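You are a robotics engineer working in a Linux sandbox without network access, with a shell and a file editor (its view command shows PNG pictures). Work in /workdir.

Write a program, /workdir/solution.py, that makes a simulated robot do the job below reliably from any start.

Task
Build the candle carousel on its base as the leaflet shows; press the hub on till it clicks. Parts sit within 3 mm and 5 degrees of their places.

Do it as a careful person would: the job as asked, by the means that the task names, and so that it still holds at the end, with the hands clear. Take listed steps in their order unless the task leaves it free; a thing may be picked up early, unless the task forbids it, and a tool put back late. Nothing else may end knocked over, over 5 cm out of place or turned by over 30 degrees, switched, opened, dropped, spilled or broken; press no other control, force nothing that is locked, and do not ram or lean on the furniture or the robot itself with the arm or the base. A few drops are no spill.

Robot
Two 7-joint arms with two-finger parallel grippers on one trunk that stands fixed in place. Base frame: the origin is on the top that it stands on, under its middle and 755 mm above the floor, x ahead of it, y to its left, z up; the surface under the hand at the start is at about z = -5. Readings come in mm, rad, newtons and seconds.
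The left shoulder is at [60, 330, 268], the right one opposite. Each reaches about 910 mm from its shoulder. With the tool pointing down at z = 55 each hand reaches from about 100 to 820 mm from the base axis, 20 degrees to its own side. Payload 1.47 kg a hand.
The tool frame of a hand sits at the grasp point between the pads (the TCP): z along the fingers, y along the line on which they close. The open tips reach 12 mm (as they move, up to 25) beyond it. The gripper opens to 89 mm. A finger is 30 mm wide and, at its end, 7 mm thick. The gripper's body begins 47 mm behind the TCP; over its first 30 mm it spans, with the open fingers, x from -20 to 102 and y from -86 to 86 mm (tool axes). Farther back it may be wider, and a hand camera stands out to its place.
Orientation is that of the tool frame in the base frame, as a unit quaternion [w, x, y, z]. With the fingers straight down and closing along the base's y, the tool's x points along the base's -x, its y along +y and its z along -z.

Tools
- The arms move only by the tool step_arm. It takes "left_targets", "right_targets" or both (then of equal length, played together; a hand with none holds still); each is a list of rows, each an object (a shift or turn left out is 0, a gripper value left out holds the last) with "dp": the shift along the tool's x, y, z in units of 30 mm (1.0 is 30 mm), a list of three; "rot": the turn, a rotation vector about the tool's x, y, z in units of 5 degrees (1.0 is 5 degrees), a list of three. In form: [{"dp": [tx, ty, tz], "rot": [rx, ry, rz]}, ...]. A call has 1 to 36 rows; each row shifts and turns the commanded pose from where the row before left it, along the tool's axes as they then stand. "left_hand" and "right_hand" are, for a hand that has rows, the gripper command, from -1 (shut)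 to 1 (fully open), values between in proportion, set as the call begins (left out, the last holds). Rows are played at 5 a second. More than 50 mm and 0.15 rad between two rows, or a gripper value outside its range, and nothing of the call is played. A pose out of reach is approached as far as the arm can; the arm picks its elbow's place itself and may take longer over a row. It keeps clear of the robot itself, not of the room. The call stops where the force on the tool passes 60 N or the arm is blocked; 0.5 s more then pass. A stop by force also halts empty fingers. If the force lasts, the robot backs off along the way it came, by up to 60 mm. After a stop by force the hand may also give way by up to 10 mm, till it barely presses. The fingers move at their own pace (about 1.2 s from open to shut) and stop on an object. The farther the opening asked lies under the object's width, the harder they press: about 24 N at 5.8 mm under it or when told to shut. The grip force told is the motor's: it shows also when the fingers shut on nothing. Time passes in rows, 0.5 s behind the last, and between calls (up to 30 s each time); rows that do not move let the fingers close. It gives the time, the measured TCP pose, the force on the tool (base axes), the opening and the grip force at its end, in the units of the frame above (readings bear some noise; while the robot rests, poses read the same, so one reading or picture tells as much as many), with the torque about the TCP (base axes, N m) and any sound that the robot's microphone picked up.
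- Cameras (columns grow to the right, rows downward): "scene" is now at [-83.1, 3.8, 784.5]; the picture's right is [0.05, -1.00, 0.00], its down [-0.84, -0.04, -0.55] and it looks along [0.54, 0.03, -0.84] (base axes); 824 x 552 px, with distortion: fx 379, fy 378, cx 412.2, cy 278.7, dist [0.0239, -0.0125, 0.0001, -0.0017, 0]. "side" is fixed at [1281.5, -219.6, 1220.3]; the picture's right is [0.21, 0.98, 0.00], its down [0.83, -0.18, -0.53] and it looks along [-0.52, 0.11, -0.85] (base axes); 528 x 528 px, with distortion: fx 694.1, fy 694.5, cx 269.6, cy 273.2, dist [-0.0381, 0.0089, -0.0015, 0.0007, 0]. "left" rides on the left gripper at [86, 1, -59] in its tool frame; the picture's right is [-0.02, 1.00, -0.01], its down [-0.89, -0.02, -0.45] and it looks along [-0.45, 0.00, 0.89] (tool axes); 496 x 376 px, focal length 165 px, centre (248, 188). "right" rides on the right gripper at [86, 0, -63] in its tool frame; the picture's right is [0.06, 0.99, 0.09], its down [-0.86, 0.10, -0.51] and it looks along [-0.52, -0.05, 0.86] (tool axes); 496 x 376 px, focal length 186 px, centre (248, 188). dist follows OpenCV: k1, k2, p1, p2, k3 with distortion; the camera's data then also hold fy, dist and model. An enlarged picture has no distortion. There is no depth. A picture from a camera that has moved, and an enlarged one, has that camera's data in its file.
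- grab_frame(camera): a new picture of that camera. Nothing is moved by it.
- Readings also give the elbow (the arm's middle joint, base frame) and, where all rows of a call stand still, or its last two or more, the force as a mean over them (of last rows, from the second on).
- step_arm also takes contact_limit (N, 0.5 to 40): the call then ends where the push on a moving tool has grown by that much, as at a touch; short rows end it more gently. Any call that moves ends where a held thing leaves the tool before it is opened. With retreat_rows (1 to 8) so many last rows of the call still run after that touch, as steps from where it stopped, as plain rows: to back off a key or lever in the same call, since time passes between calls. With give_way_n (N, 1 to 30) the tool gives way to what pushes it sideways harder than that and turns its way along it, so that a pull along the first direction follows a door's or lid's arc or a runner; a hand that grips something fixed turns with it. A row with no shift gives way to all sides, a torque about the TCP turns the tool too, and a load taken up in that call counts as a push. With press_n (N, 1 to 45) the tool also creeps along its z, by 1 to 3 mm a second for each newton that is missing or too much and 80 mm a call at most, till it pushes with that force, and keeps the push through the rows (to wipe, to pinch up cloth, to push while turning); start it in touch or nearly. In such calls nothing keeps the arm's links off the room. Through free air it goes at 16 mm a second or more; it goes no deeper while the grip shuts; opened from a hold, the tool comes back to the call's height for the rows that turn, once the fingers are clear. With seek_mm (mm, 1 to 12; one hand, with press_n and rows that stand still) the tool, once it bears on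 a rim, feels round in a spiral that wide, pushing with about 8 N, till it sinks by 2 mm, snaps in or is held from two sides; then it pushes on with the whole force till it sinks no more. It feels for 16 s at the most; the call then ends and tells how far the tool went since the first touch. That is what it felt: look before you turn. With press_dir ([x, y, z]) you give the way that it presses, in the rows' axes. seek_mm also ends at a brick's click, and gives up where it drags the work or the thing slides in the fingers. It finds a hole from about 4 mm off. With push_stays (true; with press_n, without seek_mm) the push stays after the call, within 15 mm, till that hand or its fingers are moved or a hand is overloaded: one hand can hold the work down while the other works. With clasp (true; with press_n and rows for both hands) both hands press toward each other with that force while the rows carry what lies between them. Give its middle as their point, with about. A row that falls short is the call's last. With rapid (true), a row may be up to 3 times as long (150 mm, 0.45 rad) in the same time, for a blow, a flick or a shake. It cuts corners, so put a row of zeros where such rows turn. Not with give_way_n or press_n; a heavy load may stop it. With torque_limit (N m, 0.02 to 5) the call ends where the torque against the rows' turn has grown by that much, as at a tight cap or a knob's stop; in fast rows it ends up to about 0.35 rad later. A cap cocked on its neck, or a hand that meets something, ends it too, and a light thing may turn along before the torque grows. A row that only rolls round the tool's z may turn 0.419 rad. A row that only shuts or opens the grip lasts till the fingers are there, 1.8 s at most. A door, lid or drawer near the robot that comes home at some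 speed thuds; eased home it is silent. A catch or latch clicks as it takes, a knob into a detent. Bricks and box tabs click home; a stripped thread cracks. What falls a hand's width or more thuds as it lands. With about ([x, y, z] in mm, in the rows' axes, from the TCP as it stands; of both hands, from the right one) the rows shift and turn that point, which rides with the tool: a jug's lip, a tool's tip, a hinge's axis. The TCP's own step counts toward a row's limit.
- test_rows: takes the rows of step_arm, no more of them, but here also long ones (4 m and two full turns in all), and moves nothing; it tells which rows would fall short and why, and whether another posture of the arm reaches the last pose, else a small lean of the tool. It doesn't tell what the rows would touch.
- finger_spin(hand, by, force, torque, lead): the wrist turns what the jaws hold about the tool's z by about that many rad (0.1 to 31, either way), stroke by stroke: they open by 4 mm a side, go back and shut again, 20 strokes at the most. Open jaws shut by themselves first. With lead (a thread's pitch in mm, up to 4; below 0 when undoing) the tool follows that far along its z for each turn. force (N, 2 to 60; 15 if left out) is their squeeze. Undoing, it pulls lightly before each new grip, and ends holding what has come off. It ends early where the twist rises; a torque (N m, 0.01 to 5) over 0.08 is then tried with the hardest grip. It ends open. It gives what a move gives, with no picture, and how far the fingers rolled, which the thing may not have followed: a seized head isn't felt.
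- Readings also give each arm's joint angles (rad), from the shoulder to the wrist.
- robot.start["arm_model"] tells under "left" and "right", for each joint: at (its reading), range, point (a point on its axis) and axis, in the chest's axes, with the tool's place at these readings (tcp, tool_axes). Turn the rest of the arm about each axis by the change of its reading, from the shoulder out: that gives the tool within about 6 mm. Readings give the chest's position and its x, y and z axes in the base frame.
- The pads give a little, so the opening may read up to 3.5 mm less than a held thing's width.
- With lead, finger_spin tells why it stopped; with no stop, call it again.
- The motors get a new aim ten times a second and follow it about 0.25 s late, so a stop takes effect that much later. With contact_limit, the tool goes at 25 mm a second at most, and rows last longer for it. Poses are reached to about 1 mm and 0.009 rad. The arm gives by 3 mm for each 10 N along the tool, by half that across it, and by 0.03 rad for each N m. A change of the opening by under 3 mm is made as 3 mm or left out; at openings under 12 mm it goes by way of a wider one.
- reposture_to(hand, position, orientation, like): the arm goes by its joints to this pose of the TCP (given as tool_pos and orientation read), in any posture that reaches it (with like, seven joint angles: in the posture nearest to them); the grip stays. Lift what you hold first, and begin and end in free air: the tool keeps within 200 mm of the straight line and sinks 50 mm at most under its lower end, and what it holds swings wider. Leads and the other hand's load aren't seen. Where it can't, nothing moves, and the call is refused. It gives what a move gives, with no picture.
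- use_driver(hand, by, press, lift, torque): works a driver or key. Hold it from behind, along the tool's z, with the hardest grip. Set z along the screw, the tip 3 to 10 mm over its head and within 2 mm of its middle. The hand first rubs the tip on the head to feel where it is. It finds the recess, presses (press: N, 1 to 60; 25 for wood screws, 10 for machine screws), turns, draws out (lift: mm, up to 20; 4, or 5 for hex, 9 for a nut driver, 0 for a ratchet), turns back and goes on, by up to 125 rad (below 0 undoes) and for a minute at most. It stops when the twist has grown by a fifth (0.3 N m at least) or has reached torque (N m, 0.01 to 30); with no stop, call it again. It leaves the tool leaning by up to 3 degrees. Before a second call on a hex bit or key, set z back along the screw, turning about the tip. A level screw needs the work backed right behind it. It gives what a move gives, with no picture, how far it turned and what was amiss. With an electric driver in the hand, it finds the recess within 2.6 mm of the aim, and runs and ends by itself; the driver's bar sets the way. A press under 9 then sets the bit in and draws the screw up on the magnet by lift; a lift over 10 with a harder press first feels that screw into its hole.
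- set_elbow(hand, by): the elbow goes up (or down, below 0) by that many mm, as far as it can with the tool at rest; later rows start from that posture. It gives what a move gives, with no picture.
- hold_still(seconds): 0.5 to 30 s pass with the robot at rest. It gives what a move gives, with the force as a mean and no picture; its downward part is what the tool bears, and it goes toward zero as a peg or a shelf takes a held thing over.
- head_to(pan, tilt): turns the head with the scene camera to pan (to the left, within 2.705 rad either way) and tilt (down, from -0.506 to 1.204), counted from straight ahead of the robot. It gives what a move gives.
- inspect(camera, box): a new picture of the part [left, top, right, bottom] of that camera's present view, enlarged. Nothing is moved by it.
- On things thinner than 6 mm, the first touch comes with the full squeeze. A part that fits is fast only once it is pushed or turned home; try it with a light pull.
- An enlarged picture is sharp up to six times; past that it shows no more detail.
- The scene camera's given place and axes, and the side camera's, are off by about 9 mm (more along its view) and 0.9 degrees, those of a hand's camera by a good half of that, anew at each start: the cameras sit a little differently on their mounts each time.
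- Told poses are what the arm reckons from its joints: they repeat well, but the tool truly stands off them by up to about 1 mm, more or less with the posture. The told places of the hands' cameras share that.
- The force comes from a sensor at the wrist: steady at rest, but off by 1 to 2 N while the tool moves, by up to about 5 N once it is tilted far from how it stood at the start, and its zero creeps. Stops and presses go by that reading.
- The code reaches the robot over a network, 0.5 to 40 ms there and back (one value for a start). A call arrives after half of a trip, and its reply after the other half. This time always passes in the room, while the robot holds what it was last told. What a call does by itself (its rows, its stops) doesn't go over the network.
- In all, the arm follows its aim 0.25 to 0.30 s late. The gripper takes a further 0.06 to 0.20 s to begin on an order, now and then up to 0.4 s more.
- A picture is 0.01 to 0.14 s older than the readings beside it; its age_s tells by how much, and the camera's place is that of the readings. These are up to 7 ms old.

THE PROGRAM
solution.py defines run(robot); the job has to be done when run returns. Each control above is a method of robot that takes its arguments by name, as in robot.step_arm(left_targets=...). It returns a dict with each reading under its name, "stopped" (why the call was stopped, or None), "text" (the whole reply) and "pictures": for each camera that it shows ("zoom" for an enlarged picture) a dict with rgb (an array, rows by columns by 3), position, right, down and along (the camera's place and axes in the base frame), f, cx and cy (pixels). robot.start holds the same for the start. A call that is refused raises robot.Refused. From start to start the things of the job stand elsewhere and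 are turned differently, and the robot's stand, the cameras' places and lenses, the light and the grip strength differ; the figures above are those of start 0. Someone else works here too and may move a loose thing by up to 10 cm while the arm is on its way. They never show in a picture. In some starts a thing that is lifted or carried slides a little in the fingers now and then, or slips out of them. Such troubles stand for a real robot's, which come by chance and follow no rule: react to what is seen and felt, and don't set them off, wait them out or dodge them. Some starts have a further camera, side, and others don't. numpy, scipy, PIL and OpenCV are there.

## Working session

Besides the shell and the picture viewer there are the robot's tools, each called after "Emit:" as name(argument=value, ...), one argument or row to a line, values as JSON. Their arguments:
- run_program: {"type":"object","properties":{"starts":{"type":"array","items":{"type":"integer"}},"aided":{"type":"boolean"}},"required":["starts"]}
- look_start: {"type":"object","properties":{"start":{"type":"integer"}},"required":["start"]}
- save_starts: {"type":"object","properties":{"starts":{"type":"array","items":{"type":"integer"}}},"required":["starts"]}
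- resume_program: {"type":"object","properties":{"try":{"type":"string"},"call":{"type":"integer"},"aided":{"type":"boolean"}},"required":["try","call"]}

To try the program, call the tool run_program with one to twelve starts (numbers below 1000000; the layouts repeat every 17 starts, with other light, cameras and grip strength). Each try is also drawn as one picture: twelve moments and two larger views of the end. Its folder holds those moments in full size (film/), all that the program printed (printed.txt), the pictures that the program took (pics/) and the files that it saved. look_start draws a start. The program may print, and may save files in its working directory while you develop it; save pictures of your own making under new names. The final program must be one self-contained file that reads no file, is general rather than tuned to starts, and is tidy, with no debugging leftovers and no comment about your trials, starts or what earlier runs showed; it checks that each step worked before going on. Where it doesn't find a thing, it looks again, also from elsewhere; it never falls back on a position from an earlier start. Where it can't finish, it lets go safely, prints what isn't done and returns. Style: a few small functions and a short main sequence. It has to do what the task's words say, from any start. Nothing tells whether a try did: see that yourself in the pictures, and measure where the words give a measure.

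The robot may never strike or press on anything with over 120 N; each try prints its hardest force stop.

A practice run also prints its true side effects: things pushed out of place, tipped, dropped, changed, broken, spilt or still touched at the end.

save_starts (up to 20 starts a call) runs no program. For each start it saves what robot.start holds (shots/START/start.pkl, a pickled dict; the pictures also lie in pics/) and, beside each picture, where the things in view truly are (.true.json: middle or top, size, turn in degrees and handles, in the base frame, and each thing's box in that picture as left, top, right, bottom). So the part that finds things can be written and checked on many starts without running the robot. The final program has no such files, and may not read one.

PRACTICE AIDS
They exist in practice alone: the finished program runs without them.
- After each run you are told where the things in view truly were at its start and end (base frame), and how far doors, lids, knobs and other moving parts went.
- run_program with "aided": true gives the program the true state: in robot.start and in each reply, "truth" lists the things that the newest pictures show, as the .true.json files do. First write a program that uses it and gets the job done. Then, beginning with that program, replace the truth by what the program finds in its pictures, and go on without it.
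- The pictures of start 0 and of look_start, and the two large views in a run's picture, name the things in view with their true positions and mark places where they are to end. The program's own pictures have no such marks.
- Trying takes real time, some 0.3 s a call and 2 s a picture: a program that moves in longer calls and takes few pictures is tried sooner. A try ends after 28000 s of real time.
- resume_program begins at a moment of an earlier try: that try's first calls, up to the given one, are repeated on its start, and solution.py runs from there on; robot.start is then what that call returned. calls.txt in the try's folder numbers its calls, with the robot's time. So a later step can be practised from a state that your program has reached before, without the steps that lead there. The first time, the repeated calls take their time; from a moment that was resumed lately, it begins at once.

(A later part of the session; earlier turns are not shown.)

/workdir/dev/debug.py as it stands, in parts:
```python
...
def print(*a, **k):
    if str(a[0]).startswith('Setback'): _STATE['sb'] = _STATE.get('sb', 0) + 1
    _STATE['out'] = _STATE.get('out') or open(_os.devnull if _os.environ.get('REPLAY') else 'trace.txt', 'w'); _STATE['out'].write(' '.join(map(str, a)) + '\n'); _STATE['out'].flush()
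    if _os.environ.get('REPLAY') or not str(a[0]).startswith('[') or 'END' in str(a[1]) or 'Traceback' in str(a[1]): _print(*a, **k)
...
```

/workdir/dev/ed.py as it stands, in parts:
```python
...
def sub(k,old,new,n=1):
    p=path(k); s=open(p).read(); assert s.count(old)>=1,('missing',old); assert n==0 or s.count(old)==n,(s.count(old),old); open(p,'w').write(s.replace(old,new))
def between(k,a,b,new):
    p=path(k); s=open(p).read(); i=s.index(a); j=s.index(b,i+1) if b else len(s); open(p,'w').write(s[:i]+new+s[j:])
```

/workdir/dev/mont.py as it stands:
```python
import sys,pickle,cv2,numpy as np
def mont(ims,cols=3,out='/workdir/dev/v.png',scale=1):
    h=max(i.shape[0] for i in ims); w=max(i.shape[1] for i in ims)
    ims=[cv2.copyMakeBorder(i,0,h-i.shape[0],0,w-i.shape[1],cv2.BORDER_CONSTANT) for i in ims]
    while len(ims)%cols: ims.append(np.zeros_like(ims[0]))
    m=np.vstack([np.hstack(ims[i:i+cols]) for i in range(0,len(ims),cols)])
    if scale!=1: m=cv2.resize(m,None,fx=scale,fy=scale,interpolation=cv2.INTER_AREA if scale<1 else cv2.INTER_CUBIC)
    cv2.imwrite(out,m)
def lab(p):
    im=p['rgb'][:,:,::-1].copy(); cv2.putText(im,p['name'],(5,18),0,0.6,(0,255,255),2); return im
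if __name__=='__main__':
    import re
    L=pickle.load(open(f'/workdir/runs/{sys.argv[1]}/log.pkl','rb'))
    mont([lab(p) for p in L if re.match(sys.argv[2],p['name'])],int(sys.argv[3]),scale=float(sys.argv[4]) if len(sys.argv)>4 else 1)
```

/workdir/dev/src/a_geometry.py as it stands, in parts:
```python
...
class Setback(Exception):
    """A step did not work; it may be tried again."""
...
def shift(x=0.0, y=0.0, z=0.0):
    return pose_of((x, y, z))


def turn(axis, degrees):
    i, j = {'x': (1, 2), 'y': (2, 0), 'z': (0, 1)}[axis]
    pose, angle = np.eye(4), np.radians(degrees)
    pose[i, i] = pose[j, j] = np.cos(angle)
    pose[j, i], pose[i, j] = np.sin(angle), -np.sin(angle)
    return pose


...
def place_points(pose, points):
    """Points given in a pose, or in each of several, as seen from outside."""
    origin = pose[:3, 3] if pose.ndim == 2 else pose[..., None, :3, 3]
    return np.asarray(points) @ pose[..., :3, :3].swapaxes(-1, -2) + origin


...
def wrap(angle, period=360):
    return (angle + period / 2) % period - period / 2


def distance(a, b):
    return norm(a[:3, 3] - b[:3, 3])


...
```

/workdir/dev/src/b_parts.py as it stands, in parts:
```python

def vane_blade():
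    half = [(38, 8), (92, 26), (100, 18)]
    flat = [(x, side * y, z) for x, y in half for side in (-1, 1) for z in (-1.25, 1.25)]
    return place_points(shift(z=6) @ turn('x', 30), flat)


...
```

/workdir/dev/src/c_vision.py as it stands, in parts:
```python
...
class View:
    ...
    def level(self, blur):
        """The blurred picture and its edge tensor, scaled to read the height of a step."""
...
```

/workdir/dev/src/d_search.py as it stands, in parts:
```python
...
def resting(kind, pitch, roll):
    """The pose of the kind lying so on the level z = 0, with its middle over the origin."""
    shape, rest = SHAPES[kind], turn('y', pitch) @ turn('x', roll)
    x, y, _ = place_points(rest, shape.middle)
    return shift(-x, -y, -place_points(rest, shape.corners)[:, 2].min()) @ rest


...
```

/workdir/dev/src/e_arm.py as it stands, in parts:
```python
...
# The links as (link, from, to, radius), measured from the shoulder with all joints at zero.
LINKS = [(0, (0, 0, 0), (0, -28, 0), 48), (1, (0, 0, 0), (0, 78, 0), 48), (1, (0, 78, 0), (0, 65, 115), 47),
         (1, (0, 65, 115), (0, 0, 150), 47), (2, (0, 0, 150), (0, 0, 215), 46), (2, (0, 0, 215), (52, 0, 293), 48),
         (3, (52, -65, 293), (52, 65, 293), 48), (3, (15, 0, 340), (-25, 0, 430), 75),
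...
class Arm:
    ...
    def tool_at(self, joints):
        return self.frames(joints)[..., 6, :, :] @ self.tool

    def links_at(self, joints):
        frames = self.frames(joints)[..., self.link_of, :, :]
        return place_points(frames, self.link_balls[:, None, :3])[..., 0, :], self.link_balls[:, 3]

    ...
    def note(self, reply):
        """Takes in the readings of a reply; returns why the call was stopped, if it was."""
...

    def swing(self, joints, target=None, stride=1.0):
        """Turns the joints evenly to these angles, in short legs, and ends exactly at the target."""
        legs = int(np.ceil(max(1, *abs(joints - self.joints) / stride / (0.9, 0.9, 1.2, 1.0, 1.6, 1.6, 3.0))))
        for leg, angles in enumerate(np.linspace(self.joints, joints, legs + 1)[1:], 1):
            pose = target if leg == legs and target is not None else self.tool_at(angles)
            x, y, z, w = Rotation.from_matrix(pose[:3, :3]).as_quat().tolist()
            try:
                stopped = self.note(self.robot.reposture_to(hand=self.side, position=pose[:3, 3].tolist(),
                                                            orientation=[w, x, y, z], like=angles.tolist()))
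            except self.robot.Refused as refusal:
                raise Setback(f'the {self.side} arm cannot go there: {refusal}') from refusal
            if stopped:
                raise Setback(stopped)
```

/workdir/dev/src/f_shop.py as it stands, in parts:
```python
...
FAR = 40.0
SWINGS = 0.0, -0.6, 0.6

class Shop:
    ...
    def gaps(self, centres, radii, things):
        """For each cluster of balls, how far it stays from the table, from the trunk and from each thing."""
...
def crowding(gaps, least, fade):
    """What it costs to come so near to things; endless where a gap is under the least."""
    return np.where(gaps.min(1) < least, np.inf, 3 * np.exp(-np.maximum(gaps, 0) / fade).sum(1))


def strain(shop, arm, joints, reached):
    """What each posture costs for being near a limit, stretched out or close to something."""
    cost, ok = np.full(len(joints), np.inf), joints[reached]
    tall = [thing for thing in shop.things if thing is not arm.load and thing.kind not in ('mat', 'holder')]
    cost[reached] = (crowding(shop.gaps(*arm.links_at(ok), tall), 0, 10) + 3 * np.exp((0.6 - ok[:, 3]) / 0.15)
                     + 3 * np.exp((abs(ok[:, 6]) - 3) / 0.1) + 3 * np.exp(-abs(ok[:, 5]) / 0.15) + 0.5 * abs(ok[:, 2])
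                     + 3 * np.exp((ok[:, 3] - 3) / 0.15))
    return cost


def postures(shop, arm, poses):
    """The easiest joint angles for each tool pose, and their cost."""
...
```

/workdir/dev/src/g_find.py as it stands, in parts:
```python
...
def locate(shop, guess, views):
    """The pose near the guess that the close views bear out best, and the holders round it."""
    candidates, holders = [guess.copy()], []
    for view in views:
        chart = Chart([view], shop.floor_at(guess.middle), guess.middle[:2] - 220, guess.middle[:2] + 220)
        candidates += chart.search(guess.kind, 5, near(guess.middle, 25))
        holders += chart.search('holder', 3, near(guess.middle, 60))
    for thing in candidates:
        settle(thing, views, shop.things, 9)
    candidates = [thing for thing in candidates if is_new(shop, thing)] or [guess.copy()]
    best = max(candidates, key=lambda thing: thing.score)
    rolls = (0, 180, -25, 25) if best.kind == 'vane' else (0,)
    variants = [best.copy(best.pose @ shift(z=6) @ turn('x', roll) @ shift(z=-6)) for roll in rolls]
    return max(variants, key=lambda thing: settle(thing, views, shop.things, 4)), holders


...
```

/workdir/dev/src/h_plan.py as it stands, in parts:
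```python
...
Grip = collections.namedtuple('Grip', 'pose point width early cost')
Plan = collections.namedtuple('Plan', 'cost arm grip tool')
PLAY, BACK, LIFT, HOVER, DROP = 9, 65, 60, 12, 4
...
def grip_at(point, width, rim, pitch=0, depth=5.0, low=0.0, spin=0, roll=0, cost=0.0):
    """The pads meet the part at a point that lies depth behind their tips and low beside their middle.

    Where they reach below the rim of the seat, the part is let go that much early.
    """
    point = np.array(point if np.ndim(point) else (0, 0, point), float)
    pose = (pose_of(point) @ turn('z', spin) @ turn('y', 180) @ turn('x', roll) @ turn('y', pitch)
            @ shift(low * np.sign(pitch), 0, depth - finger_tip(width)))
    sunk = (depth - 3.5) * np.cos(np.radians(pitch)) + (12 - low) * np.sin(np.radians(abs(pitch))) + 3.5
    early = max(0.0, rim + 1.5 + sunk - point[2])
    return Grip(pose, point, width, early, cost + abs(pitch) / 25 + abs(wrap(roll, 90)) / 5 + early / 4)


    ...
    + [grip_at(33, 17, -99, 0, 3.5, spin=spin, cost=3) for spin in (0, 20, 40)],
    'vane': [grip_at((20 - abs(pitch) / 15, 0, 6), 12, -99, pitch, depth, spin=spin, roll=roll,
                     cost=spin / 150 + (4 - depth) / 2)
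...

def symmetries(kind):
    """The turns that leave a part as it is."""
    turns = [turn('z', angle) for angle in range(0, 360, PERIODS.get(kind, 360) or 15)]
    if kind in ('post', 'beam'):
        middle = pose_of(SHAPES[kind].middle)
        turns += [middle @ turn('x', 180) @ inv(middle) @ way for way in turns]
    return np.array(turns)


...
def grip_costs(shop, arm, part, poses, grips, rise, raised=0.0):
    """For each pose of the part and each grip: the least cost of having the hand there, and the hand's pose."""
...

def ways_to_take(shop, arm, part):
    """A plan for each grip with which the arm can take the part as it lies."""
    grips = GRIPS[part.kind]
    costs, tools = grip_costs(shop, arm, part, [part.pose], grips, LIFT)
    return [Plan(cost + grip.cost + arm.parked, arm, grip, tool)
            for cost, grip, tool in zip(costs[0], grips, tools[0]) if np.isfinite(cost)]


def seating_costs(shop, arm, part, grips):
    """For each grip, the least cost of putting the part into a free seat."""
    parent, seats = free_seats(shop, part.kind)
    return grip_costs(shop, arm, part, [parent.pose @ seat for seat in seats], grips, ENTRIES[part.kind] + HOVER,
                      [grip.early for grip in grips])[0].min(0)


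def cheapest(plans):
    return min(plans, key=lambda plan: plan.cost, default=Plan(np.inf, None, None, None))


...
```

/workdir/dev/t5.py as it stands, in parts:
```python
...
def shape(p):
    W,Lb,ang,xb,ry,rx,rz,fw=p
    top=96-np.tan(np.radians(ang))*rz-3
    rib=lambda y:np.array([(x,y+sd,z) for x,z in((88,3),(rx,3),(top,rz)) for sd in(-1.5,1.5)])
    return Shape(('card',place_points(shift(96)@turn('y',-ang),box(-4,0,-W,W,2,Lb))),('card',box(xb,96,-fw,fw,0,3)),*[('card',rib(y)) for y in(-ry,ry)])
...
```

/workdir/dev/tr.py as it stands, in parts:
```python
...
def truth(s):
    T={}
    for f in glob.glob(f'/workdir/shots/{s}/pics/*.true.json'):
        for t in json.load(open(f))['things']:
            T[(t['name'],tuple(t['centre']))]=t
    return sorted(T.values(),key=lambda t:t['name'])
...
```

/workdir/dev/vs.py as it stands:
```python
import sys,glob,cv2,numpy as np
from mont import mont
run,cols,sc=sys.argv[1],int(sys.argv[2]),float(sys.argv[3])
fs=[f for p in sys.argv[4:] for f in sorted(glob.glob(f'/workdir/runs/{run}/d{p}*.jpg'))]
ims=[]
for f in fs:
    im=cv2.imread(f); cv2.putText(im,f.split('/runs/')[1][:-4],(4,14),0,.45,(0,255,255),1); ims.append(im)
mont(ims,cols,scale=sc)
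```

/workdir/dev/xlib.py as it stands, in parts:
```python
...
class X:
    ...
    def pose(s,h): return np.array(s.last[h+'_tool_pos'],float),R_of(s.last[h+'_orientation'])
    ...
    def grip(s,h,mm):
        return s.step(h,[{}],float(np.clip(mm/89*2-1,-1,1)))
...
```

```bash
cd /workdir/dev && cat lib.py t7.py replay.py tt.sh ed.py | head -150; ./tt.sh 020_start6 715 775 | cut -c1-220 | head -40
```

```text
import glob,pickle,sys,time,json
for _f in sorted(glob.glob('/workdir/dev/src/*.py')): exec(compile(open(_f).read(),_f,'exec'))
from mont import mont
np.set_printoptions(precision=2,suppress=True,linewidth=170)
def load(run): return {p['name']:p for p in pickle.load(open(f'/workdir/runs/{run}/log.pkl','rb'))}
NAMES={'carousel base':'base','carousel turntable':'turntable','carousel fir':'fir','carousel snowman':'snowman','tealight':'tealight','carousel post':'post','carousel beam':'beam','carousel vane':'vane','vane hub':'hub'}
import tr
def true_things(T):
    out=[]
    for t in T:
        if t['name'] not in NAMES: continue
        k=NAMES[t['name']]; mid={'base':(0,0,24),'vane':(46.5,0,3.5)}.get(k,(0,0,t['size'][2]/2))
        th=Thing(k,pose_of(t['centre'])@turn('z',t['yaw'])@turn('y',t['tilt'] if k=='vane' and t['tilt']<4 else 0)@shift(*-np.array(mid,float))); th.t=t; th.mid=np.array(mid,float); out.append(th)
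    return out
def draw(view,things,sc=1,others=(),txt=True):
    im=cv2.resize(view.rgb[:,:,::-1],None,fx=sc,fy=sc,interpolation=cv2.INTER_CUBIC)
    for t in things:
        if (t.middle-view.eye)@view.pose[:3,2]<5: continue
        m=Match(t,view,1,[*things,*others])
        if not len(m.points): continue
        s=m.pull(np.zeros(len(m.points)))[1]
        for u,v in zip(view.project(m.points),s):
            x,y=((u+.5)*sc-.5).round().astype(int); im[y:y+1+(sc>1),x:x+1+(sc>1)]=(255,255,0) if v>.4 else (255,0,255)
        if txt and t.kind not in('holder',):
            x,y=(view.project(t.middle)*sc).astype(int); cv2.putText(im,f'{t.kind[:4]} {s.mean():.2f}',(int(x)+10,int(y)-15),0,.4,(0,255,255),1)
    return im
from lib import *
class R: 
    Refused=Exception
B=pickle.load(open('big.pkl','rb'))
for s in map(int,sys.argv[1:]):
    r=R(); r.start=tr.start(s); shop=Shop(r)
    T=true_things(tr.truth(s)); shop.floor=T[0].pose[2,3]
    shop.things=T+[Thing('easel',B[s][2][1]),Thing('mat',shift(z=shop.floor-B[s][1][1][2,3])@B[s][1][1])]
    for kind,n in PARTS.items():
        for part in shop.loose(kind):
            t0=time.time(); takes={arm: ways_to_take(shop, arm, part) for arm in shop.arms}; parent,seats=free_seats(shop,kind); p=plan_direct(shop,part,takes)
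            print(kind,round(p.cost,1),p.arm and p.arm.side,p.arm and round(p.grip.cost,1),round(time.time()-t0,1),end=' | ')
            t0=time.time(); d,pl=plan_detour(shop,part,takes); print(round(d.cost,1),pl is not None and pl[:3,3],round(time.time()-t0,1))
            part.pose=parent.pose@seats[0]; assert accept_if_seated(shop,part)
"""replay.py RUN [stop_call]: runs the current code against the recorded replies; leaves shop in G['SHOP']"""
import sys,os,glob,pickle,cv2,numpy as np
os.environ['REPLAY']='1'
class Stop(BaseException): pass
def records(run):
    if os.path.exists(f'/workdir/runs/{run}/log.pkl'): return pickle.load(open(f'/workdir/runs/{run}/log.pkl','rb'))
    L=[]
    for p in sorted(glob.glob(f'/workdir/runs/{run}/log*.pk')):
        with open(p,'rb') as f:
            while f.peek(1): L.append(pickle.load(f))
    return L[0],L[1:]
def decode(rep):
    return dict(rep,pictures={c:dict(p,rgb=cv2.imdecode(p['rgb'],1)) for c,p in rep['pictures'].items()})
class Fake:
    class Refused(Exception): pass
    def __init__(s,run,stop): s.start,s.log=records(run); s.i=0; s.n=0; s.stop=stop
    def __getattr__(s,n):
        def call(**k):
            if s.i>=len(s.log) or s.n>=s.stop: raise Stop('end')
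            name,kw,rep=s.log[s.i]
            if name!=n: raise Stop(f'diverged at {s.n}: {n} vs recorded {name}')
            s.i+=1
            if isinstance(rep,tuple): raise s.Refused(*rep)
            s.n+=1; return decode(rep)
        return call
def replay(run,stop=99999,old=True,hook=None,quiet=False):
    os.makedirs('/workdir/runs/replay',exist_ok=True); os.chdir('/workdir/runs/replay')
    for f in glob.glob('*.jpg'): os.remove(f)
    G={}
    if old: src=open(f'/workdir/runs/{run}/solution.py').read()
    else: src=''.join(open(f).read() for f in sorted(glob.glob('/workdir/dev/src/*.py')))+open('/workdir/dev/debug.py').read()
    if quiet: os.environ['NOPIC']='1'; G['print']=lambda *a,**k:None
    exec(compile(src,'solution','exec'),G)
    S=G['Shop']
    def Shop(r): G['SHOP']=S(r); return G['SHOP']
    G['Shop']=Shop
    if hook: hook(G)
    try: G['_run'](G['_Spy'](Fake(run,stop)))
    except Stop as e: print('STOP',e)
    return G
if __name__=='__main__': replay(sys.argv[1],int(sys.argv[2]) if len(sys.argv)>2 else 99999,len(sys.argv)<4)
#!/bin/bash
# tt.sh RUN from to [grep -v pattern]: trace lines between call numbers
awk -v a=$2 -v b=$3 '/^\[/{n=substr($1,2)+0} n>=a&&n<=b' /workdir/runs/$1/trace.txt | grep -v "${4:-zzzz}" | sed -e 's/  */ /g; s/\[ /[/g; s/ \]/]/g; s/spin.roll.pitch/srp/; s/contact moved/mv/; s/\([0-9]\)\. /\1 /g; s/\([0-9]\)\.\]/\1]/g' | cut -c1-190
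"""tiny edit helper: sub(file, old, new), between(file, start, end, new)"""
import glob
def path(k): return glob.glob(f'/workdir/dev/src/{k}_*.py')[0] if len(k)==1 else '/workdir/dev/'+k
def sub(k,old,new,n=1):
    p=path(k); s=open(p).read(); assert s.count(old)>=1,('missing',old); assert n==0 or s.count(old)==n,(s.count(old),old); open(p,'w').write(s.replace(old,new))
def between(k,a,b,new):
    p=path(k); s=open(p).read(); i=s.index(a); j=s.index(b,i+1) if b else len(s); open(p,'w').write(s[:i]+new+s[j:])
[722] study vane [701.7 -168.8 11.8] ypr[-116.2 -2.4 -60.4] s0.51 -> vane [701.4 -165.2 6.5] ypr[-117.3 -0.1 -57.7] s0.58 1.7s
[722] plan none {'right': 0, 'left': 0}
[722] detour inf None False 2.0s
[722] blocker None
Setback: no grip suits the vane as it lies.
[729] study vane [701.4 -165.2 6.5] ypr[-117.3 -0.1 -57.7] s0.58 -> vane [701.4 -165.3 6.7] ypr[-117.2 0 -57.9] s0.59 1.8s
[729] plan none {'right': 0, 'left': 0}
[729] detour inf None False 1.9s
[729] blocker None
Setback: no grip suits the vane as it lies.
[736] study vane [701.4 -165.3 6.7] ypr[-117.2 0 -57.9] s0.59 -> vane [701.5 -165.3 6.7] ypr[-117.3 0 -58] s0.58 1.8s
[736] plan none {'right': 0, 'left': 0}
[736] detour inf None False 1.9s
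[736] blocker None
Setback: no grip suits the vane as it lies.
[743] study vane [701.5 -165.3 6.7] ypr[-117.3 0 -58] s0.58 -> vane [701.4 -165.2 6.6] ypr[-117.3 0.1 -57.9] s0.58 1.9s
[743] plan none {'right': 0, 'left': 0}
[743] detour inf None False 1.9s
[743] blocker None
Setback: no grip suits the vane as it lies.
[750] study vane [701.4 -165.2 6.6] ypr[-117.3 0.1 -57.9] s0.58 -> vane [701.4 -165.4 6.7] ypr[-117.2 0 -58.1] s0.58 1.9s
[750] plan none {'right': 0, 'left': 0}
[750] detour inf None False 1.9s
[750] blocker None
Setback: no grip suits the vane as it lies.
[757] study vane [701.4 -165.4 6.7] ypr[-117.2 0 -58.1] s0.58 -> vane [701.5 -165.3 6.9] ypr[-117.2 -0 -58.2] s0.59 1.8s
[757] plan none {'right': 0, 'left': 0}
[757] detour inf None False 1.8s
[757] blocker None
Setback: no grip suits the vane as it lies.
[764] study vane [701.5 -165.3 6.9] ypr[-117.2 -0 -58.2] s0.59 -> vane [701.4 -165.4 6.8] ypr[-117.2 -0.1 -57.9] s0.60 1.7s
[764] plan none {'right': 0, 'left': 0}
[764] detour inf None False 1.8s
[764] blocker None
Setback: no grip suits the vane as it lies.
[771] study vane [701.4 -165.4 6.8] ypr[-117.2 -0.1 -57.9] s0.60 -> vane [701.3 -165.4 6.7] ypr[-117.2 0 -58.2] s0.58 1.7s
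[771] plan none {'right': 0, 'left': 0}
[771] detour inf None False 1.8s
[771] blocker None
Setback: no grip suits the vane as it lies.
```

```bash
cd /workdir/dev && ls ../runs/020_start6 | grep -E "d07" ; python vs.py 020_start6 2 0.8 'd072*' 'd073*' 'd074*' 2>&1 | tail -2
```

```text
d0700_confirm_vane.jpg
d0722_study_vane.jpg
d0729_study_vane.jpg
d0736_study_vane.jpg
d0743_study_vane.jpg
d0750_study_vane.jpg
d0757_study_vane.jpg
d0764_study_vane.jpg
d0771_study_vane.jpg
    h=max(i.shape[0] for i in ims); w=max(i.shape[1] for i in ims)
ValueError: max() iterable argument is empty
```

View /workdir/runs/020_start6/d0722_study_vane.jpg

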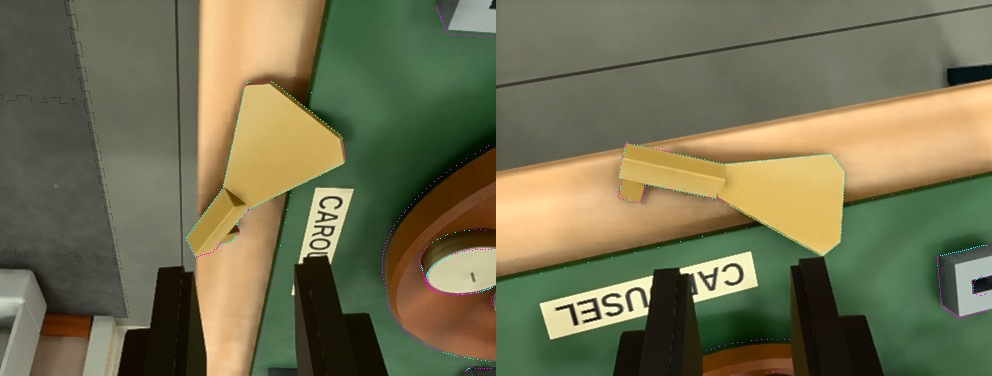

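```bash
cd /workdir/dev && cat vs.py tr.py; head -c 1500 all_truth.txt; ls ../shots | head -50 | tr '\n' ' '
```

```text
import sys,glob,cv2,numpy as np
from mont import mont
run,cols,sc=sys.argv[1],int(sys.argv[2]),float(sys.argv[3])
fs=[f for p in sys.argv[4:] for f in sorted(glob.glob(f'/workdir/runs/{run}/d{p}*.jpg'))]
ims=[]
for f in fs:
    im=cv2.imread(f); cv2.putText(im,f.split('/runs/')[1][:-4],(4,14),0,.45,(0,255,255),1); ims.append(im)
mont(ims,cols,scale=sc)
import json,glob,pickle,numpy as np
def truth(s):
    T={}
    for f in glob.glob(f'/workdir/shots/{s}/pics/*.true.json'):
        for t in json.load(open(f))['things']:
            T[(t['name'],tuple(t['centre']))]=t
    return sorted(T.values(),key=lambda t:t['name'])
def start(s): return pickle.load(open(f'/workdir/shots/{s}/start.pkl','rb'))
== start 0 ['scene', 'right', 'left', 'side'] [433.9, 162.9, 296.2] [424.6, -184.8, 263.7] [('scene', (552, 824, 3), 379.0), ('right', (376, 496, 3), 185.7), ('left', (376, 496, 3), 164.6), ('side', (528, 528, 3), 694.1)]
   carousel base [454.0, -78.0, 31.0] [200.0, 200.0, 48.0] -59.0 0 [7.0, 55.0] {}
   carousel beam [486.0, 179.0, 20.0] [170.0, 24.0, 12.0] -60.0 0 [14.0, 26.0] {}
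   carousel fir [386.0, 57.0, 48.0] [28.0, 28.0, 73.0] 120.0 0 [12.0, 85.0] {}
   carousel post [325.0, 22.0, 73.0] [16.0, 16.0, 124.0] 120.0 0 [11.0, 135.0] {}
   carousel post [290.0, 83.0, 73.0] [16.0, 16.0, 124.0] 120.0 0 [11.0, 135.0] {}
   carousel snowman [351.0, 118.0, 43.0] [27.0, 27.0, 63.0] 120.0 0 [12.0, 75.0] {}
   carousel turntable [232.0, 214.0, 75.0] [100.0, 100.0, 136.0] -160.0 0 [7.0, 143.0] {}
   carousel vane [683.0, -195.0, 25.0] [107.0, 46.0, 35.0] -60.0 3 [4.0, 45.0] {}
   carousel vane [605.0, -240.0, 25.0] [107.0, 46.0, 35.0] -60.0 3 [4.0, 45.0] {}
   carousel vane [495.0, -276.0, 13.0] [107.0, 46.0, 35.0] -15.0 19 [-12.0, 37.0] {}
   carousel vane [780.0, -277.0, 15.0] [107.0, 46.0, 35.0] 148.0 6 [-7.0, 38.0] {}
   carousel vane [678.0, -365.0, 25.0] [107.0, 46.0, 35.0] -60.0 3 [4.0, 45.0] {}
   carousel vane [600.0, -411.0, 25.0] [107.0, 46.0, 35.0] -60.0 3 [4.0, 45.0] {}
   tealight [442.0, 150.0, 18.0] [38.0, 38.0, 22.0] -94.0 0 [7.0, 29.0] {}
   tealight [374.0, 235.0, 18.0] [38.0, 38.0, 22.0] 17.0 0 [7.0, 29.0] {}
   vane hub [400.0, 341.0, 32.0] [74.0, 74.0, 50.0] 0 1 10 1000 11 12 123456 13 14 15 16 17 18 19 2 20 21 22 23 3 32 34 4 49 5 5000 6 7 77777 8 9 999999 
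```

```bash
cd /workdir/dev && ./tt.sh 020_start0 560 760 'down|confirm' | cut -c1-200 | tail -22; echo; ./tt.sh 020_start9 380 480 'down|confirm' | tail -14
```

```text
[627] confirm vane True [0.57, 0.0]
[643] study vane [599.3 -411.4 26.2] ypr[-60.8 8.5 0.2] s0.51 -> vane [599.5 -411.7 24.6] ypr[-59.6 3.2 1] s0.85 1.6s
[643] plan 4.6 right at[20 0 6] srp[-0 0 -0] early0.0 lean3 0.6s
[650] held vane [599.7 -411.8 24.8] ypr[-59.7 3.3 0.9] s0.85 gap 12.0 off [0 0.6 0.9] q [-0.13 0.46 -0 1.97 0.07 0.74 -2.28]
[657] in hand s0.69 [0.72, 0.0] mv [0.67 0.03 -0.36] rot [0.2 -0.7 -0.1] lean 0 q [0.43 0.09 0.07 1.93 -0.01 1.13 -2.28]
[660] down 4 stop [0.38 0.05 -0.13] F [-0.3 0.3 0.4]
[666] misfit vane 0.68 [-0.5 0.5 2.6] tilt 4.2
[666] confirm vane True [0.55, 0.0]
[685] study vane [682.6 -196.4 27.8] ypr[-60 3 1.4] s0.85 -> vane [682.5 -196.1 25.2] ypr[-59.5 2.9 0.8] s0.72 1.5s
[685] plan 5.1 right at[20 0 6] srp[-0 0 -0] early0.0 lean3 0.4s
[693] held vane [682.8 -196 25] ypr[-59.9 2.6 0.9] s0.72 gap 12.0 off [0.5 -0.5 0.1] q [0.21 0.74 0.04 1.51 0.03 0.9 -1.87]
[701] in hand s0.64 [0.66, 0.0] mv [0.1 0.08 -0.27] rot [0.2 0.6 0.2] lean 0 q [0.53 -0.15 0.02 2.19 0 1.1 -0.13]
[704] down 4 stop [0.23 -0.35 11.94] F [-0.4 0.3 0]
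[705] down 8 free [-0.27 -0.15 -0.36] F [-1.2 -0.8 4.2]
[711] confirm vane True [0.53, 0.0]
[731] study vane [605.1 -241.4 26.4] ypr[-59.5 2.9 1] s0.80 -> vane [604.9 -241.3 24.9] ypr[-59.5 2.9 1] s0.80 1.8s
[731] plan 5.7 right at[19 0 6] srp[-0 0 15] early0.0 lean18 0.3s
[738] held vane [605.1 -241.2 25.2] ypr[-59.7 3.2 1] s0.80 gap 12.0 off [0.3 0.5 1.2] q [0.04 0.56 0.06 1.79 0.34 0.93 -2.23]
[746] in hand s0.67 [0.68, 0.0] mv [0.49 -0.06 -0.14] rot [0.1 -0.3 0.2] lean 16 q [0.34 -0.1 0.01 2.17 0.31 1.04 -1.54]
[749] down 4 free [-0.12 0.24 0.22] F [0.9 -0.1 3.8]
[755] misfit vane 0.62 [0.5 0.1 2.4] tilt 4.4
[755] confirm vane True [0.42, 0.0]

[385] in hand s0.65 [0.66, 0.0] mv [0.16 -0.17 0.05] rot [0.2 0 0.3] lean 0 q [0.79 0.17 -0.05 2.01 0.01 0.95 -0.09]
[388] down 4 stop [0.02 0.4 0.74] F [-0.5 -0.3 0.1]
[394] confirm post True [0.73, 0.0]
[425] study post [173.1 50.8 70.2] ypr[172.9 0.7 0] s0.74 -> post [176.8 51.4 73.9] ypr[-100 0.1 -0] s0.76 1.6s
[425] plan 3.1 left at[0 0 100] srp[-0 0 -15] early0.0 lean15 0.7s
[432] held post [177 51.6 73.9] ypr[-99.9 0.1 -0] s0.76 gap 15.6 off [0.4 -0 0.5] q [1.13 -0.2 0.04 2.53 0 1.07 -0.04]
[438] in hand s0.67 [0.67, 0.0] mv [0.01 0.16 0.54] rot [-0.2 -0.1 0.4] lean 15 q [1.07 0.29 0.02 1.84 -0.24 1.18 -0.85]
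[441] down 4 stop [-0.02 -0.1 0.05] F [-0.3 -0.1 0.6]
[447] confirm post True [0.69, 0.0]
[466] study beam [777.1 -274.8 19.6] ypr[48.7 0 90.1] s0.52 -> None 1.0s
```

```bash
cd /workdir/dev && ./tt.sh 020_start0 756 1100 'down|confirm' | cut -c1-200 | tail -18; echo; grep -n -B3 -A3 "blocked" ../runs/020_start9/trace.txt | sed -e 's/  */ /g' | cut -c1-220 | head -12
```

```text
[811] down 4 stop [-0.21 0.29 0.15] F [0.2 -0.3 0.4]
[817] confirm vane True [0.48, 0.0]
[871] study vane [497.4 -278.3 18.9] ypr[-15.7 -1.6 -16.2] s0.63 -> vane [495 -276.6 13.2] ypr[-15 -0.3 -18.7] s0.71 1.8s
[871] plan 12.2 right at[19 0 6] srp[180 10 -15] early0.0 lean17 0.0s
[878] held vane [495.2 -276.5 13.1] ypr[-14.9 -0.2 -18.7] s0.71 gap 12.0 off [-0.3 0.2 -0.2] q [0.17 0.36 -0 2.13 -0.04 0.96 0.46]
[886] in hand s0.62 [0.69, 0.0] mv [-0.93 0.18 -1.95] rot [10.8 1.7 -3.8] lean 18 q [0.5 0.41 0.02 1.45 0.11 1.57 -0.21]
[889] down 4 stop [-0.21 -0.24 12.91] F [-1 0.6 -0.1]
[890] down 8 free [0.59 0.56 0.41] F [-0.8 1.4 6.7]
[896] confirm vane True [0.6, 0.0]
[903] held hub [454.7 -78.7 185.7] ypr[159 -0 0] s0.82 gap 16.8 off [-0.7 -0.1 -0.3] q [0.55 0 0.02 2.08 0 1.06 -0.11]
[909] carousel moved [-0.04 0.31 0.06] -0.17 rotor 180.0->-180.0
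[909] turned rotor 23 -> -180.0
[921] misfit fir 0.81 [1.2 1.2 1.1] tilt 0.4
[921] misfit tealight 0.68 [0.3 -0 0.1] tilt 3.1
[921] misfit vane 1.10 [0.4 -0.8 1] tilt 5.6
[927] carousel moved [-0.26 1.24 -0.28] 0.83 rotor -179.8->179.5
The carousel is built.
[928] END setbacks 2 real 1737s cpu 308s sim 1288.0

70-[570] confirm hub True [0.82, 0.0]
71-[590] study vane [ 746.5 -182.5 24.8] ypr[-41.6 3.3 0.6] s0.78 -> vane [ 746.7 -182.7 24.8] ypr[-41.5 3.4 1.1] s0.80 1.7s
72-[590] plan 7.1 right at[20. 0. 6.] spin/roll/pitch[-0. 0. -0.] early0.0 lean4 0.3s
73:[595] ! step_arm stopped in row 3 (right hand): the arm was blocked (upper arm on something outside); the commanded pose is now the measured one
74-Setback: the fingers met something on the way to the vane.
75-[602] study vane [ 746.6 -182.7 24.6] ypr[-41.4 3.3 1.3] s0.80 -> vane [ 746.7 -182.8 24.5] ypr[-41.3 3.2 1.2] s0.86 1.7s
76-[602] plan 7.1 right at[20. 0. 6.] spin/roll/pitch[-0. 0. -0.] early0.0 lean3 0.2s
77:[608] ! step_arm stopped in row 6 (right hand): the arm was blocked (upper arm on something outside); the commanded pose is now the measured one
78-Setback: the fingers met something on the way to the vane.
79-[615] study vane [ 746.7 -182.8 24.5] ypr[-41.3 3.3 1.1] s0.86 -> vane [ 746.6 -182.8 24.5] ypr[-41.3 3.3 1.2] s0.88 1.6s
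80-[615] plan 7.1 right at[20. 0. 6.] spin/roll/pitch[-0. 0. -0.] early0.0 lean3 0.2s
81-[622] held vane [ 746.5 -182.8 24.5] ypr[-41.3 3.3 1.3] s0.88 gap 12.1 off [ 0.6 -0.1 2.7] q [ 0.2 0.99 0.04 1.04 0.02 1.12 -2.21]
```

```bash
cd /workdir/dev && python - <<'E'
import tr
for s in list(range(17))+[17,19,21,23,34]:
    T=tr.truth(s)
    print(s,' '.join(f"{t['name'].split()[-1][:4]}({t['centre'][0]:.0f},{t['centre'][1]:.0f},{t['centre'][2]:.0f})t{t['tilt']}" for t in T if t.get('tilt',0)>4), '| base', [t['centre'] for t in T if 'base' in t['name']], len([t for t in T if t['name']=='carousel vane']))
E
```

```text
0 vane(495,-276,13)t19 vane(780,-277,15)t6 | base [[454.0, -78.0, 31.0]] 6
1  | base [[513.0, -173.0, 36.0]] 6
2 vane(726,-211,17)t7 vane(465,-316,10)t12 | base [[502.0, -71.0, 33.0]] 6
3 snow(367,95,15)t96 | base [[463.0, -73.0, 27.0]] 6
4 snow(528,96,23)t96 vane(705,-208,13)t32 vane(705,-420,16)t19 teal(675,-32,18)t35 | base [[515.0, -101.0, 35.0]] 6
5  | base [[516.0, -74.0, 32.0]] 6
6 vane(702,-166,7)t59 vane(242,-314,4)t33 vane(630,-375,13)t19 | base [[531.0, -133.0, 32.0]] 6
7 fir(466,2,20)t97 | base [[537.0, -116.0, 32.0]] 6
8 vane(556,-423,5)t9 | base [[463.0, -225.0, 27.0]] 6
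9  | base [[381.0, -40.0, 32.0]] 6
10 snow(478,62,23)t96 vane(676,-195,16)t27 vane(376,-396,8)t33 | base [[485.0, -84.0, 35.0]] 6
11 vane(666,-149,10)t32 | base [[437.0, -79.0, 32.0]] 6
12 vane(485,-239,16)t7 vane(779,-243,12)t19 | base [[441.0, -67.0, 30.0]] 6
13 fir(482,-93,20)t97 | base [[545.0, -363.0, 32.0]] 6
14 vane(757,-375,11)t32 | base [[520.0, -91.0, 33.0]] 6
15 turn(130,127,76)t12 vane(517,-257,27)t7 vane(605,-371,29)t5 | base [[449.0, -27.0, 35.0]] 6
16 snow(454,229,20)t96 vane(755,-185,10)t32 vane(749,-337,13)t19 vane(506,-425,9)t31 | base [[569.0, -32.0, 32.0]] 6
17 vane(495,-276,13)t19 vane(779,-274,15)t9 | base [[454.0, -78.0, 31.0]] 6
19 vane(723,-215,19)t16 vane(466,-315,10)t11 | base [[502.0, -71.0, 33.0]] 6
21 snow(525,96,23)t96 vane(704,-205,13)t32 vane(705,-420,16)t19 teal(675,-32,18)t35 | base [[515.0, -101.0, 35.0]] 6
23 vane(704,-166,7)t56 vane(236,-315,4)t33 vane(631,-374,13)t19 | base [[531.0, -133.0, 32.0]] 6
34 vane(785,-268,12)t10 | base [[454.0, -78.0, 31.0]] 6
```

```bash
cd /workdir/dev && ls ../runs/020_start6 | grep -v "^d0" | head; ls ../shots/6/pics; python - <<'E'
import cv2,glob,numpy as np
a=cv2.imread(glob.glob('/workdir/shots/6/pics/*scene.png')[0]); b=glob.glob('/workdir/shots/6/pics/*right.png')
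b=cv2.imread(b[0]); b=cv2.resize(b,(int(b.shape[1]*552/b.shape[0]),552))
cv2.imwrite('v.png',np.hstack([a,b]))
E
```

```text
calls.txt
film.png
printed.txt
solution.py
trace.txt
000_left.json
000_left.png
000_left.true.json
000_right.json
000_right.png
000_right.true.json
000_scene.json
000_scene.png
000_scene.true.json
000_side.json
000_side.png
000_side.true.json
```

View /workdir/dev/v.png

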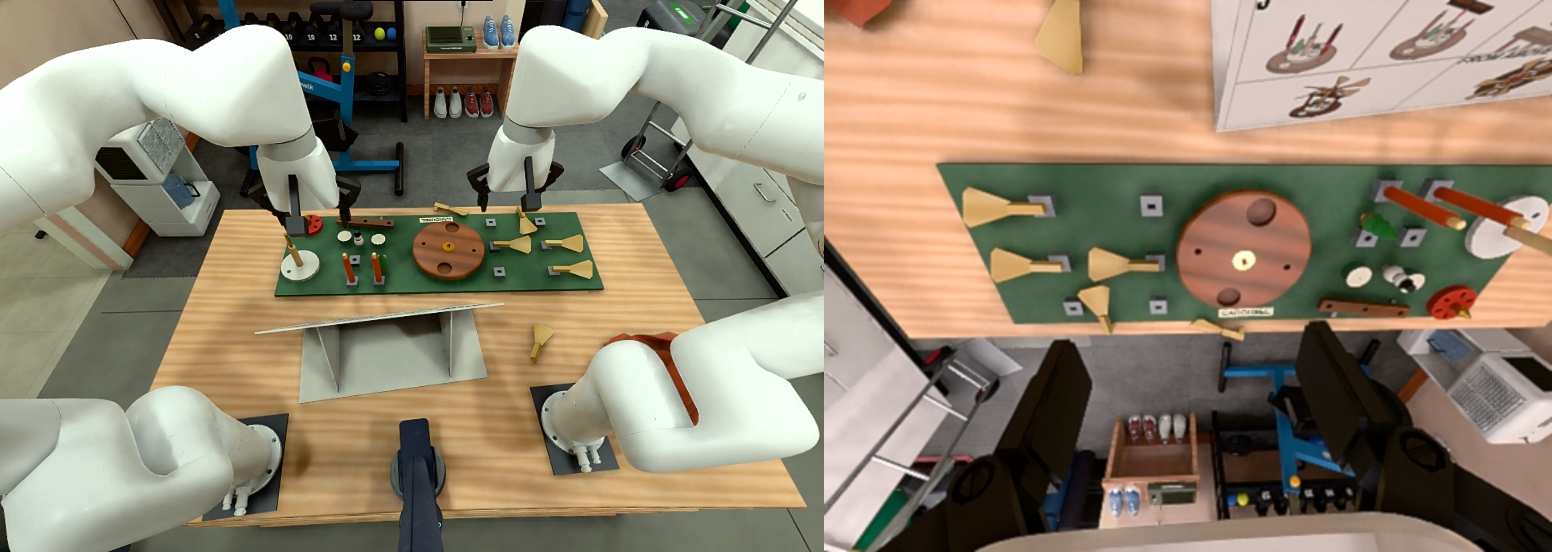

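```bash
cd /workdir/dev && python - <<'E'
from ed import *
sub('e',"(1, (0, 78, 0), (0, 65, 115), 47),\n         (1, (0, 65, 115), (0, 0, 150), 47)","(1, (0, 78, 0), (0, 65, 115), 54),\n         (1, (0, 65, 115), (0, 0, 150), 49)")
between('e',"    def swing(self",None,'''    def reposture(self, pose, joints):
        x, y, z, w = Rotation.from_matrix(pose[:3, :3]).as_quat().tolist()
        return self.note(self.robot.reposture_to(hand=self.side, position=pose[:3, 3].tolist(),
                                                 orientation=[w, x, y, z], like=joints.tolist()))

    def swing(self, joints, target=None, stride=1.0):
        """Turns the joints evenly to these angles, in short legs, and ends exactly at the target."""
        legs = int(np.ceil(max(1, *abs(joints - self.joints) / stride / (0.9, 0.9, 1.2, 1.0, 1.6, 1.6, 3.0))))
        path = np.linspace(self.joints, joints, 5 * legs + 1)[1:]
        poses = self.tool_at(path)
        if target is not None:
            poses[-1] = target
        for angles, leg in zip(path[4::5], np.split(poses, legs)):
            try:
                stopped = self.reposture(leg[-1], angles)
            except self.robot.Refused:
                stopped = next(filter(None, map(self.glide, leg)), None)
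            if stopped or distance(self.pose, leg[-1]) > 15:
                raise Setback(stopped or f'the {self.side} arm has not got where it should')
''')
sub('f',"np.inf, 3 * np.exp(-np.maximum(gaps, 0) / fade).sum(1))","np.inf, 3 * np.exp(-gaps / fade).sum(1))")
between('f',"    cost[reached] = (crowding","    return cost\n\n\ndef postures",'''    limits = np.c_[0.6 - ok[:, 3], ok[:, 3] - 3, -abs(ok[:, 5]), 1.5 * (abs(ok[:, 6]) - 3)]
    cost[reached] = (2.5 * crowding(shop.gaps(*arm.links_at(ok), tall) - shop.wary / 2, -shop.wary / 2, 8)
                     + 3 * np.exp(limits / 0.15).sum(1) + 0.5 * abs(ok[:, 2]))
''')
sub('f',"SWINGS = 0.0, -0.6, 0.6","SWINGS = 0.0, -0.6, 0.6, -1.1")
# rolled grips
sub('h',"Plan = collections.namedtuple('Plan', 'cost arm grip tool')","Plan = collections.namedtuple('Plan', 'cost arm grip tool roll', defaults=(None, None, None, 0))")
sub('h',"cost + abs(pitch) / 25 + abs(wrap(roll, 90)) / 5 + early / 4","cost + abs(pitch) / 25 + early / 4")
between('h',"    'vane': [grip_at","}\n\n\ndef symmetries",'''    'vane': [grip_at((20 - abs(pitch) / 15, 0, 6), 12, -99, pitch, depth, spin=spin, cost=spin / 150 + (4 - depth) / 2)
             for spin in (0, 180) for pitch in both_ways(0, 15, 30) for depth in (4, 2, 0) if depth or pitch]
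    + [grip_at((23, 0, 6), 12, -99, pitch, 4 - abs(pitch) / 5, spin=spin, roll=roll, cost=1)
       for spin in (0, 180) for roll in (-90, 90, 180) for pitch in both_ways(0, 15)],
''')
sub('h',"default=Plan(np.inf, None, None, None))","default=Plan(np.inf))")
between('h',"def ways_to_take","def seating_costs",'''def ways_to_take(shop, arm, part):
    """A plan for each grip with which the arm can take the part. The fingers roll a vane's square stem level."""
    grips, rolls = GRIPS[part.kind], both_ways(0, 10, 20, 32) if part.kind == 'vane' else [0]
    costs, tools = grip_costs(shop, arm, part, [part.pose @ stem_roll(roll) for roll in rolls], grips, LIFT)
    costs += np.abs(rolls)[:, None] / 5 + [grip.cost + arm.parked for grip in grips]
    return [Plan(costs[row, column], arm, grips[column], tools[row, column], rolls[row])
            for column, row in enumerate(costs.argmin(0)) if np.isfinite(costs[row, column])]


''')
sub('b',"def vane_blade():",'''def stem_roll(degrees):
    """A turn of a vane about its stem."""
    return shift(z=6) @ turn('x', degrees) @ shift(z=-6)


def vane_blade():''')
sub('b',"for z in (-1.25, 1.25)]\n    return place_points(shift(z=6) @ turn('x', 30), flat)","for z in (4.75, 7.25)]\n    return place_points(stem_roll(30), flat)")
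sub('g',"best.pose @ shift(z=6) @ turn('x', roll) @ shift(z=-6))","best.pose @ stem_roll(roll))")
sub('h',"    return min(plans, key=lambda plan: plan.cost, default=Plan(np.inf))","    return min((plan for plan in plans if np.isfinite(plan.cost)), key=lambda plan: plan.cost, default=Plan(np.inf))")
E
grep -n "DROP" src/*.py
```

```text
src/h_plan.py:7:PLAY, BACK, LIFT, HOVER, DROP = 9, 65, 60, 12, 4
src/h_plan.py:184:            costs = grip_costs(shop, arm, part, places[good], [plan.grip for plan in plans], LIFT, DROP)[0]
src/i_skills.py:223:    place = carry_over(shop, arm, places, LIFT, DROP, extra)
```

```bash
cd /workdir/dev && python - <<'E'
from lib import *
for cx in (38.6,46):
  out=[]
  for roll in range(-120,200,10):
    h=[(place_points(resting('vane',p,roll),(cx,0,4.9))[2],p) for p in range(-25,26)]
    out.append(f'{roll}:{min(h)[0]:.1f}/{min(h)[1]}')
  print(' '.join(out))
E
```

```text
-120:16.9/-10 -110:16.5/-11 -100:15.4/-10 -90:13.7/-10 -80:12.9/-8 -70:13.5/-5 -60:13.2/-1 -50:13.0/3 -40:12.3/8 -30:12.0/11 -20:13.5/9 -10:15.4/7 0:16.7/4 10:18.4/2 20:19.7/0 30:20.3/-2 40:20.2/-4 50:19.4/-6 60:18.4/-8 70:16.8/-9 80:15.0/-10 90:13.7/-10 100:13.3/-8 110:12.6/-6 120:11.7/-4 130:9.8/-1 140:9.1/0 150:8.9/0 160:8.5/0 170:9.4/-2 180:10.8/-5 190:13.1/-6
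-120:18.2/-10 -110:17.8/-10 -100:16.7/-10 -90:15.0/-10 -80:14.0/-8 -70:14.0/-4 -60:13.3/-1 -50:12.5/4 -40:11.3/8 -30:10.6/11 -20:12.3/9 -10:14.5/7 0:16.2/4 10:18.2/2 20:19.7/0 30:20.6/-2 40:20.7/-4 50:20.2/-6 60:19.4/-8 70:17.9/-9 80:16.3/-10 90:15.0/-10 100:14.3/-8 110:13.4/-6 120:12.2/-3 130:10.0/-1 140:8.9/2 150:8.2/6 160:8.4/2 170:9.7/-2 180:11.5/-5 190:13.8/-6
```

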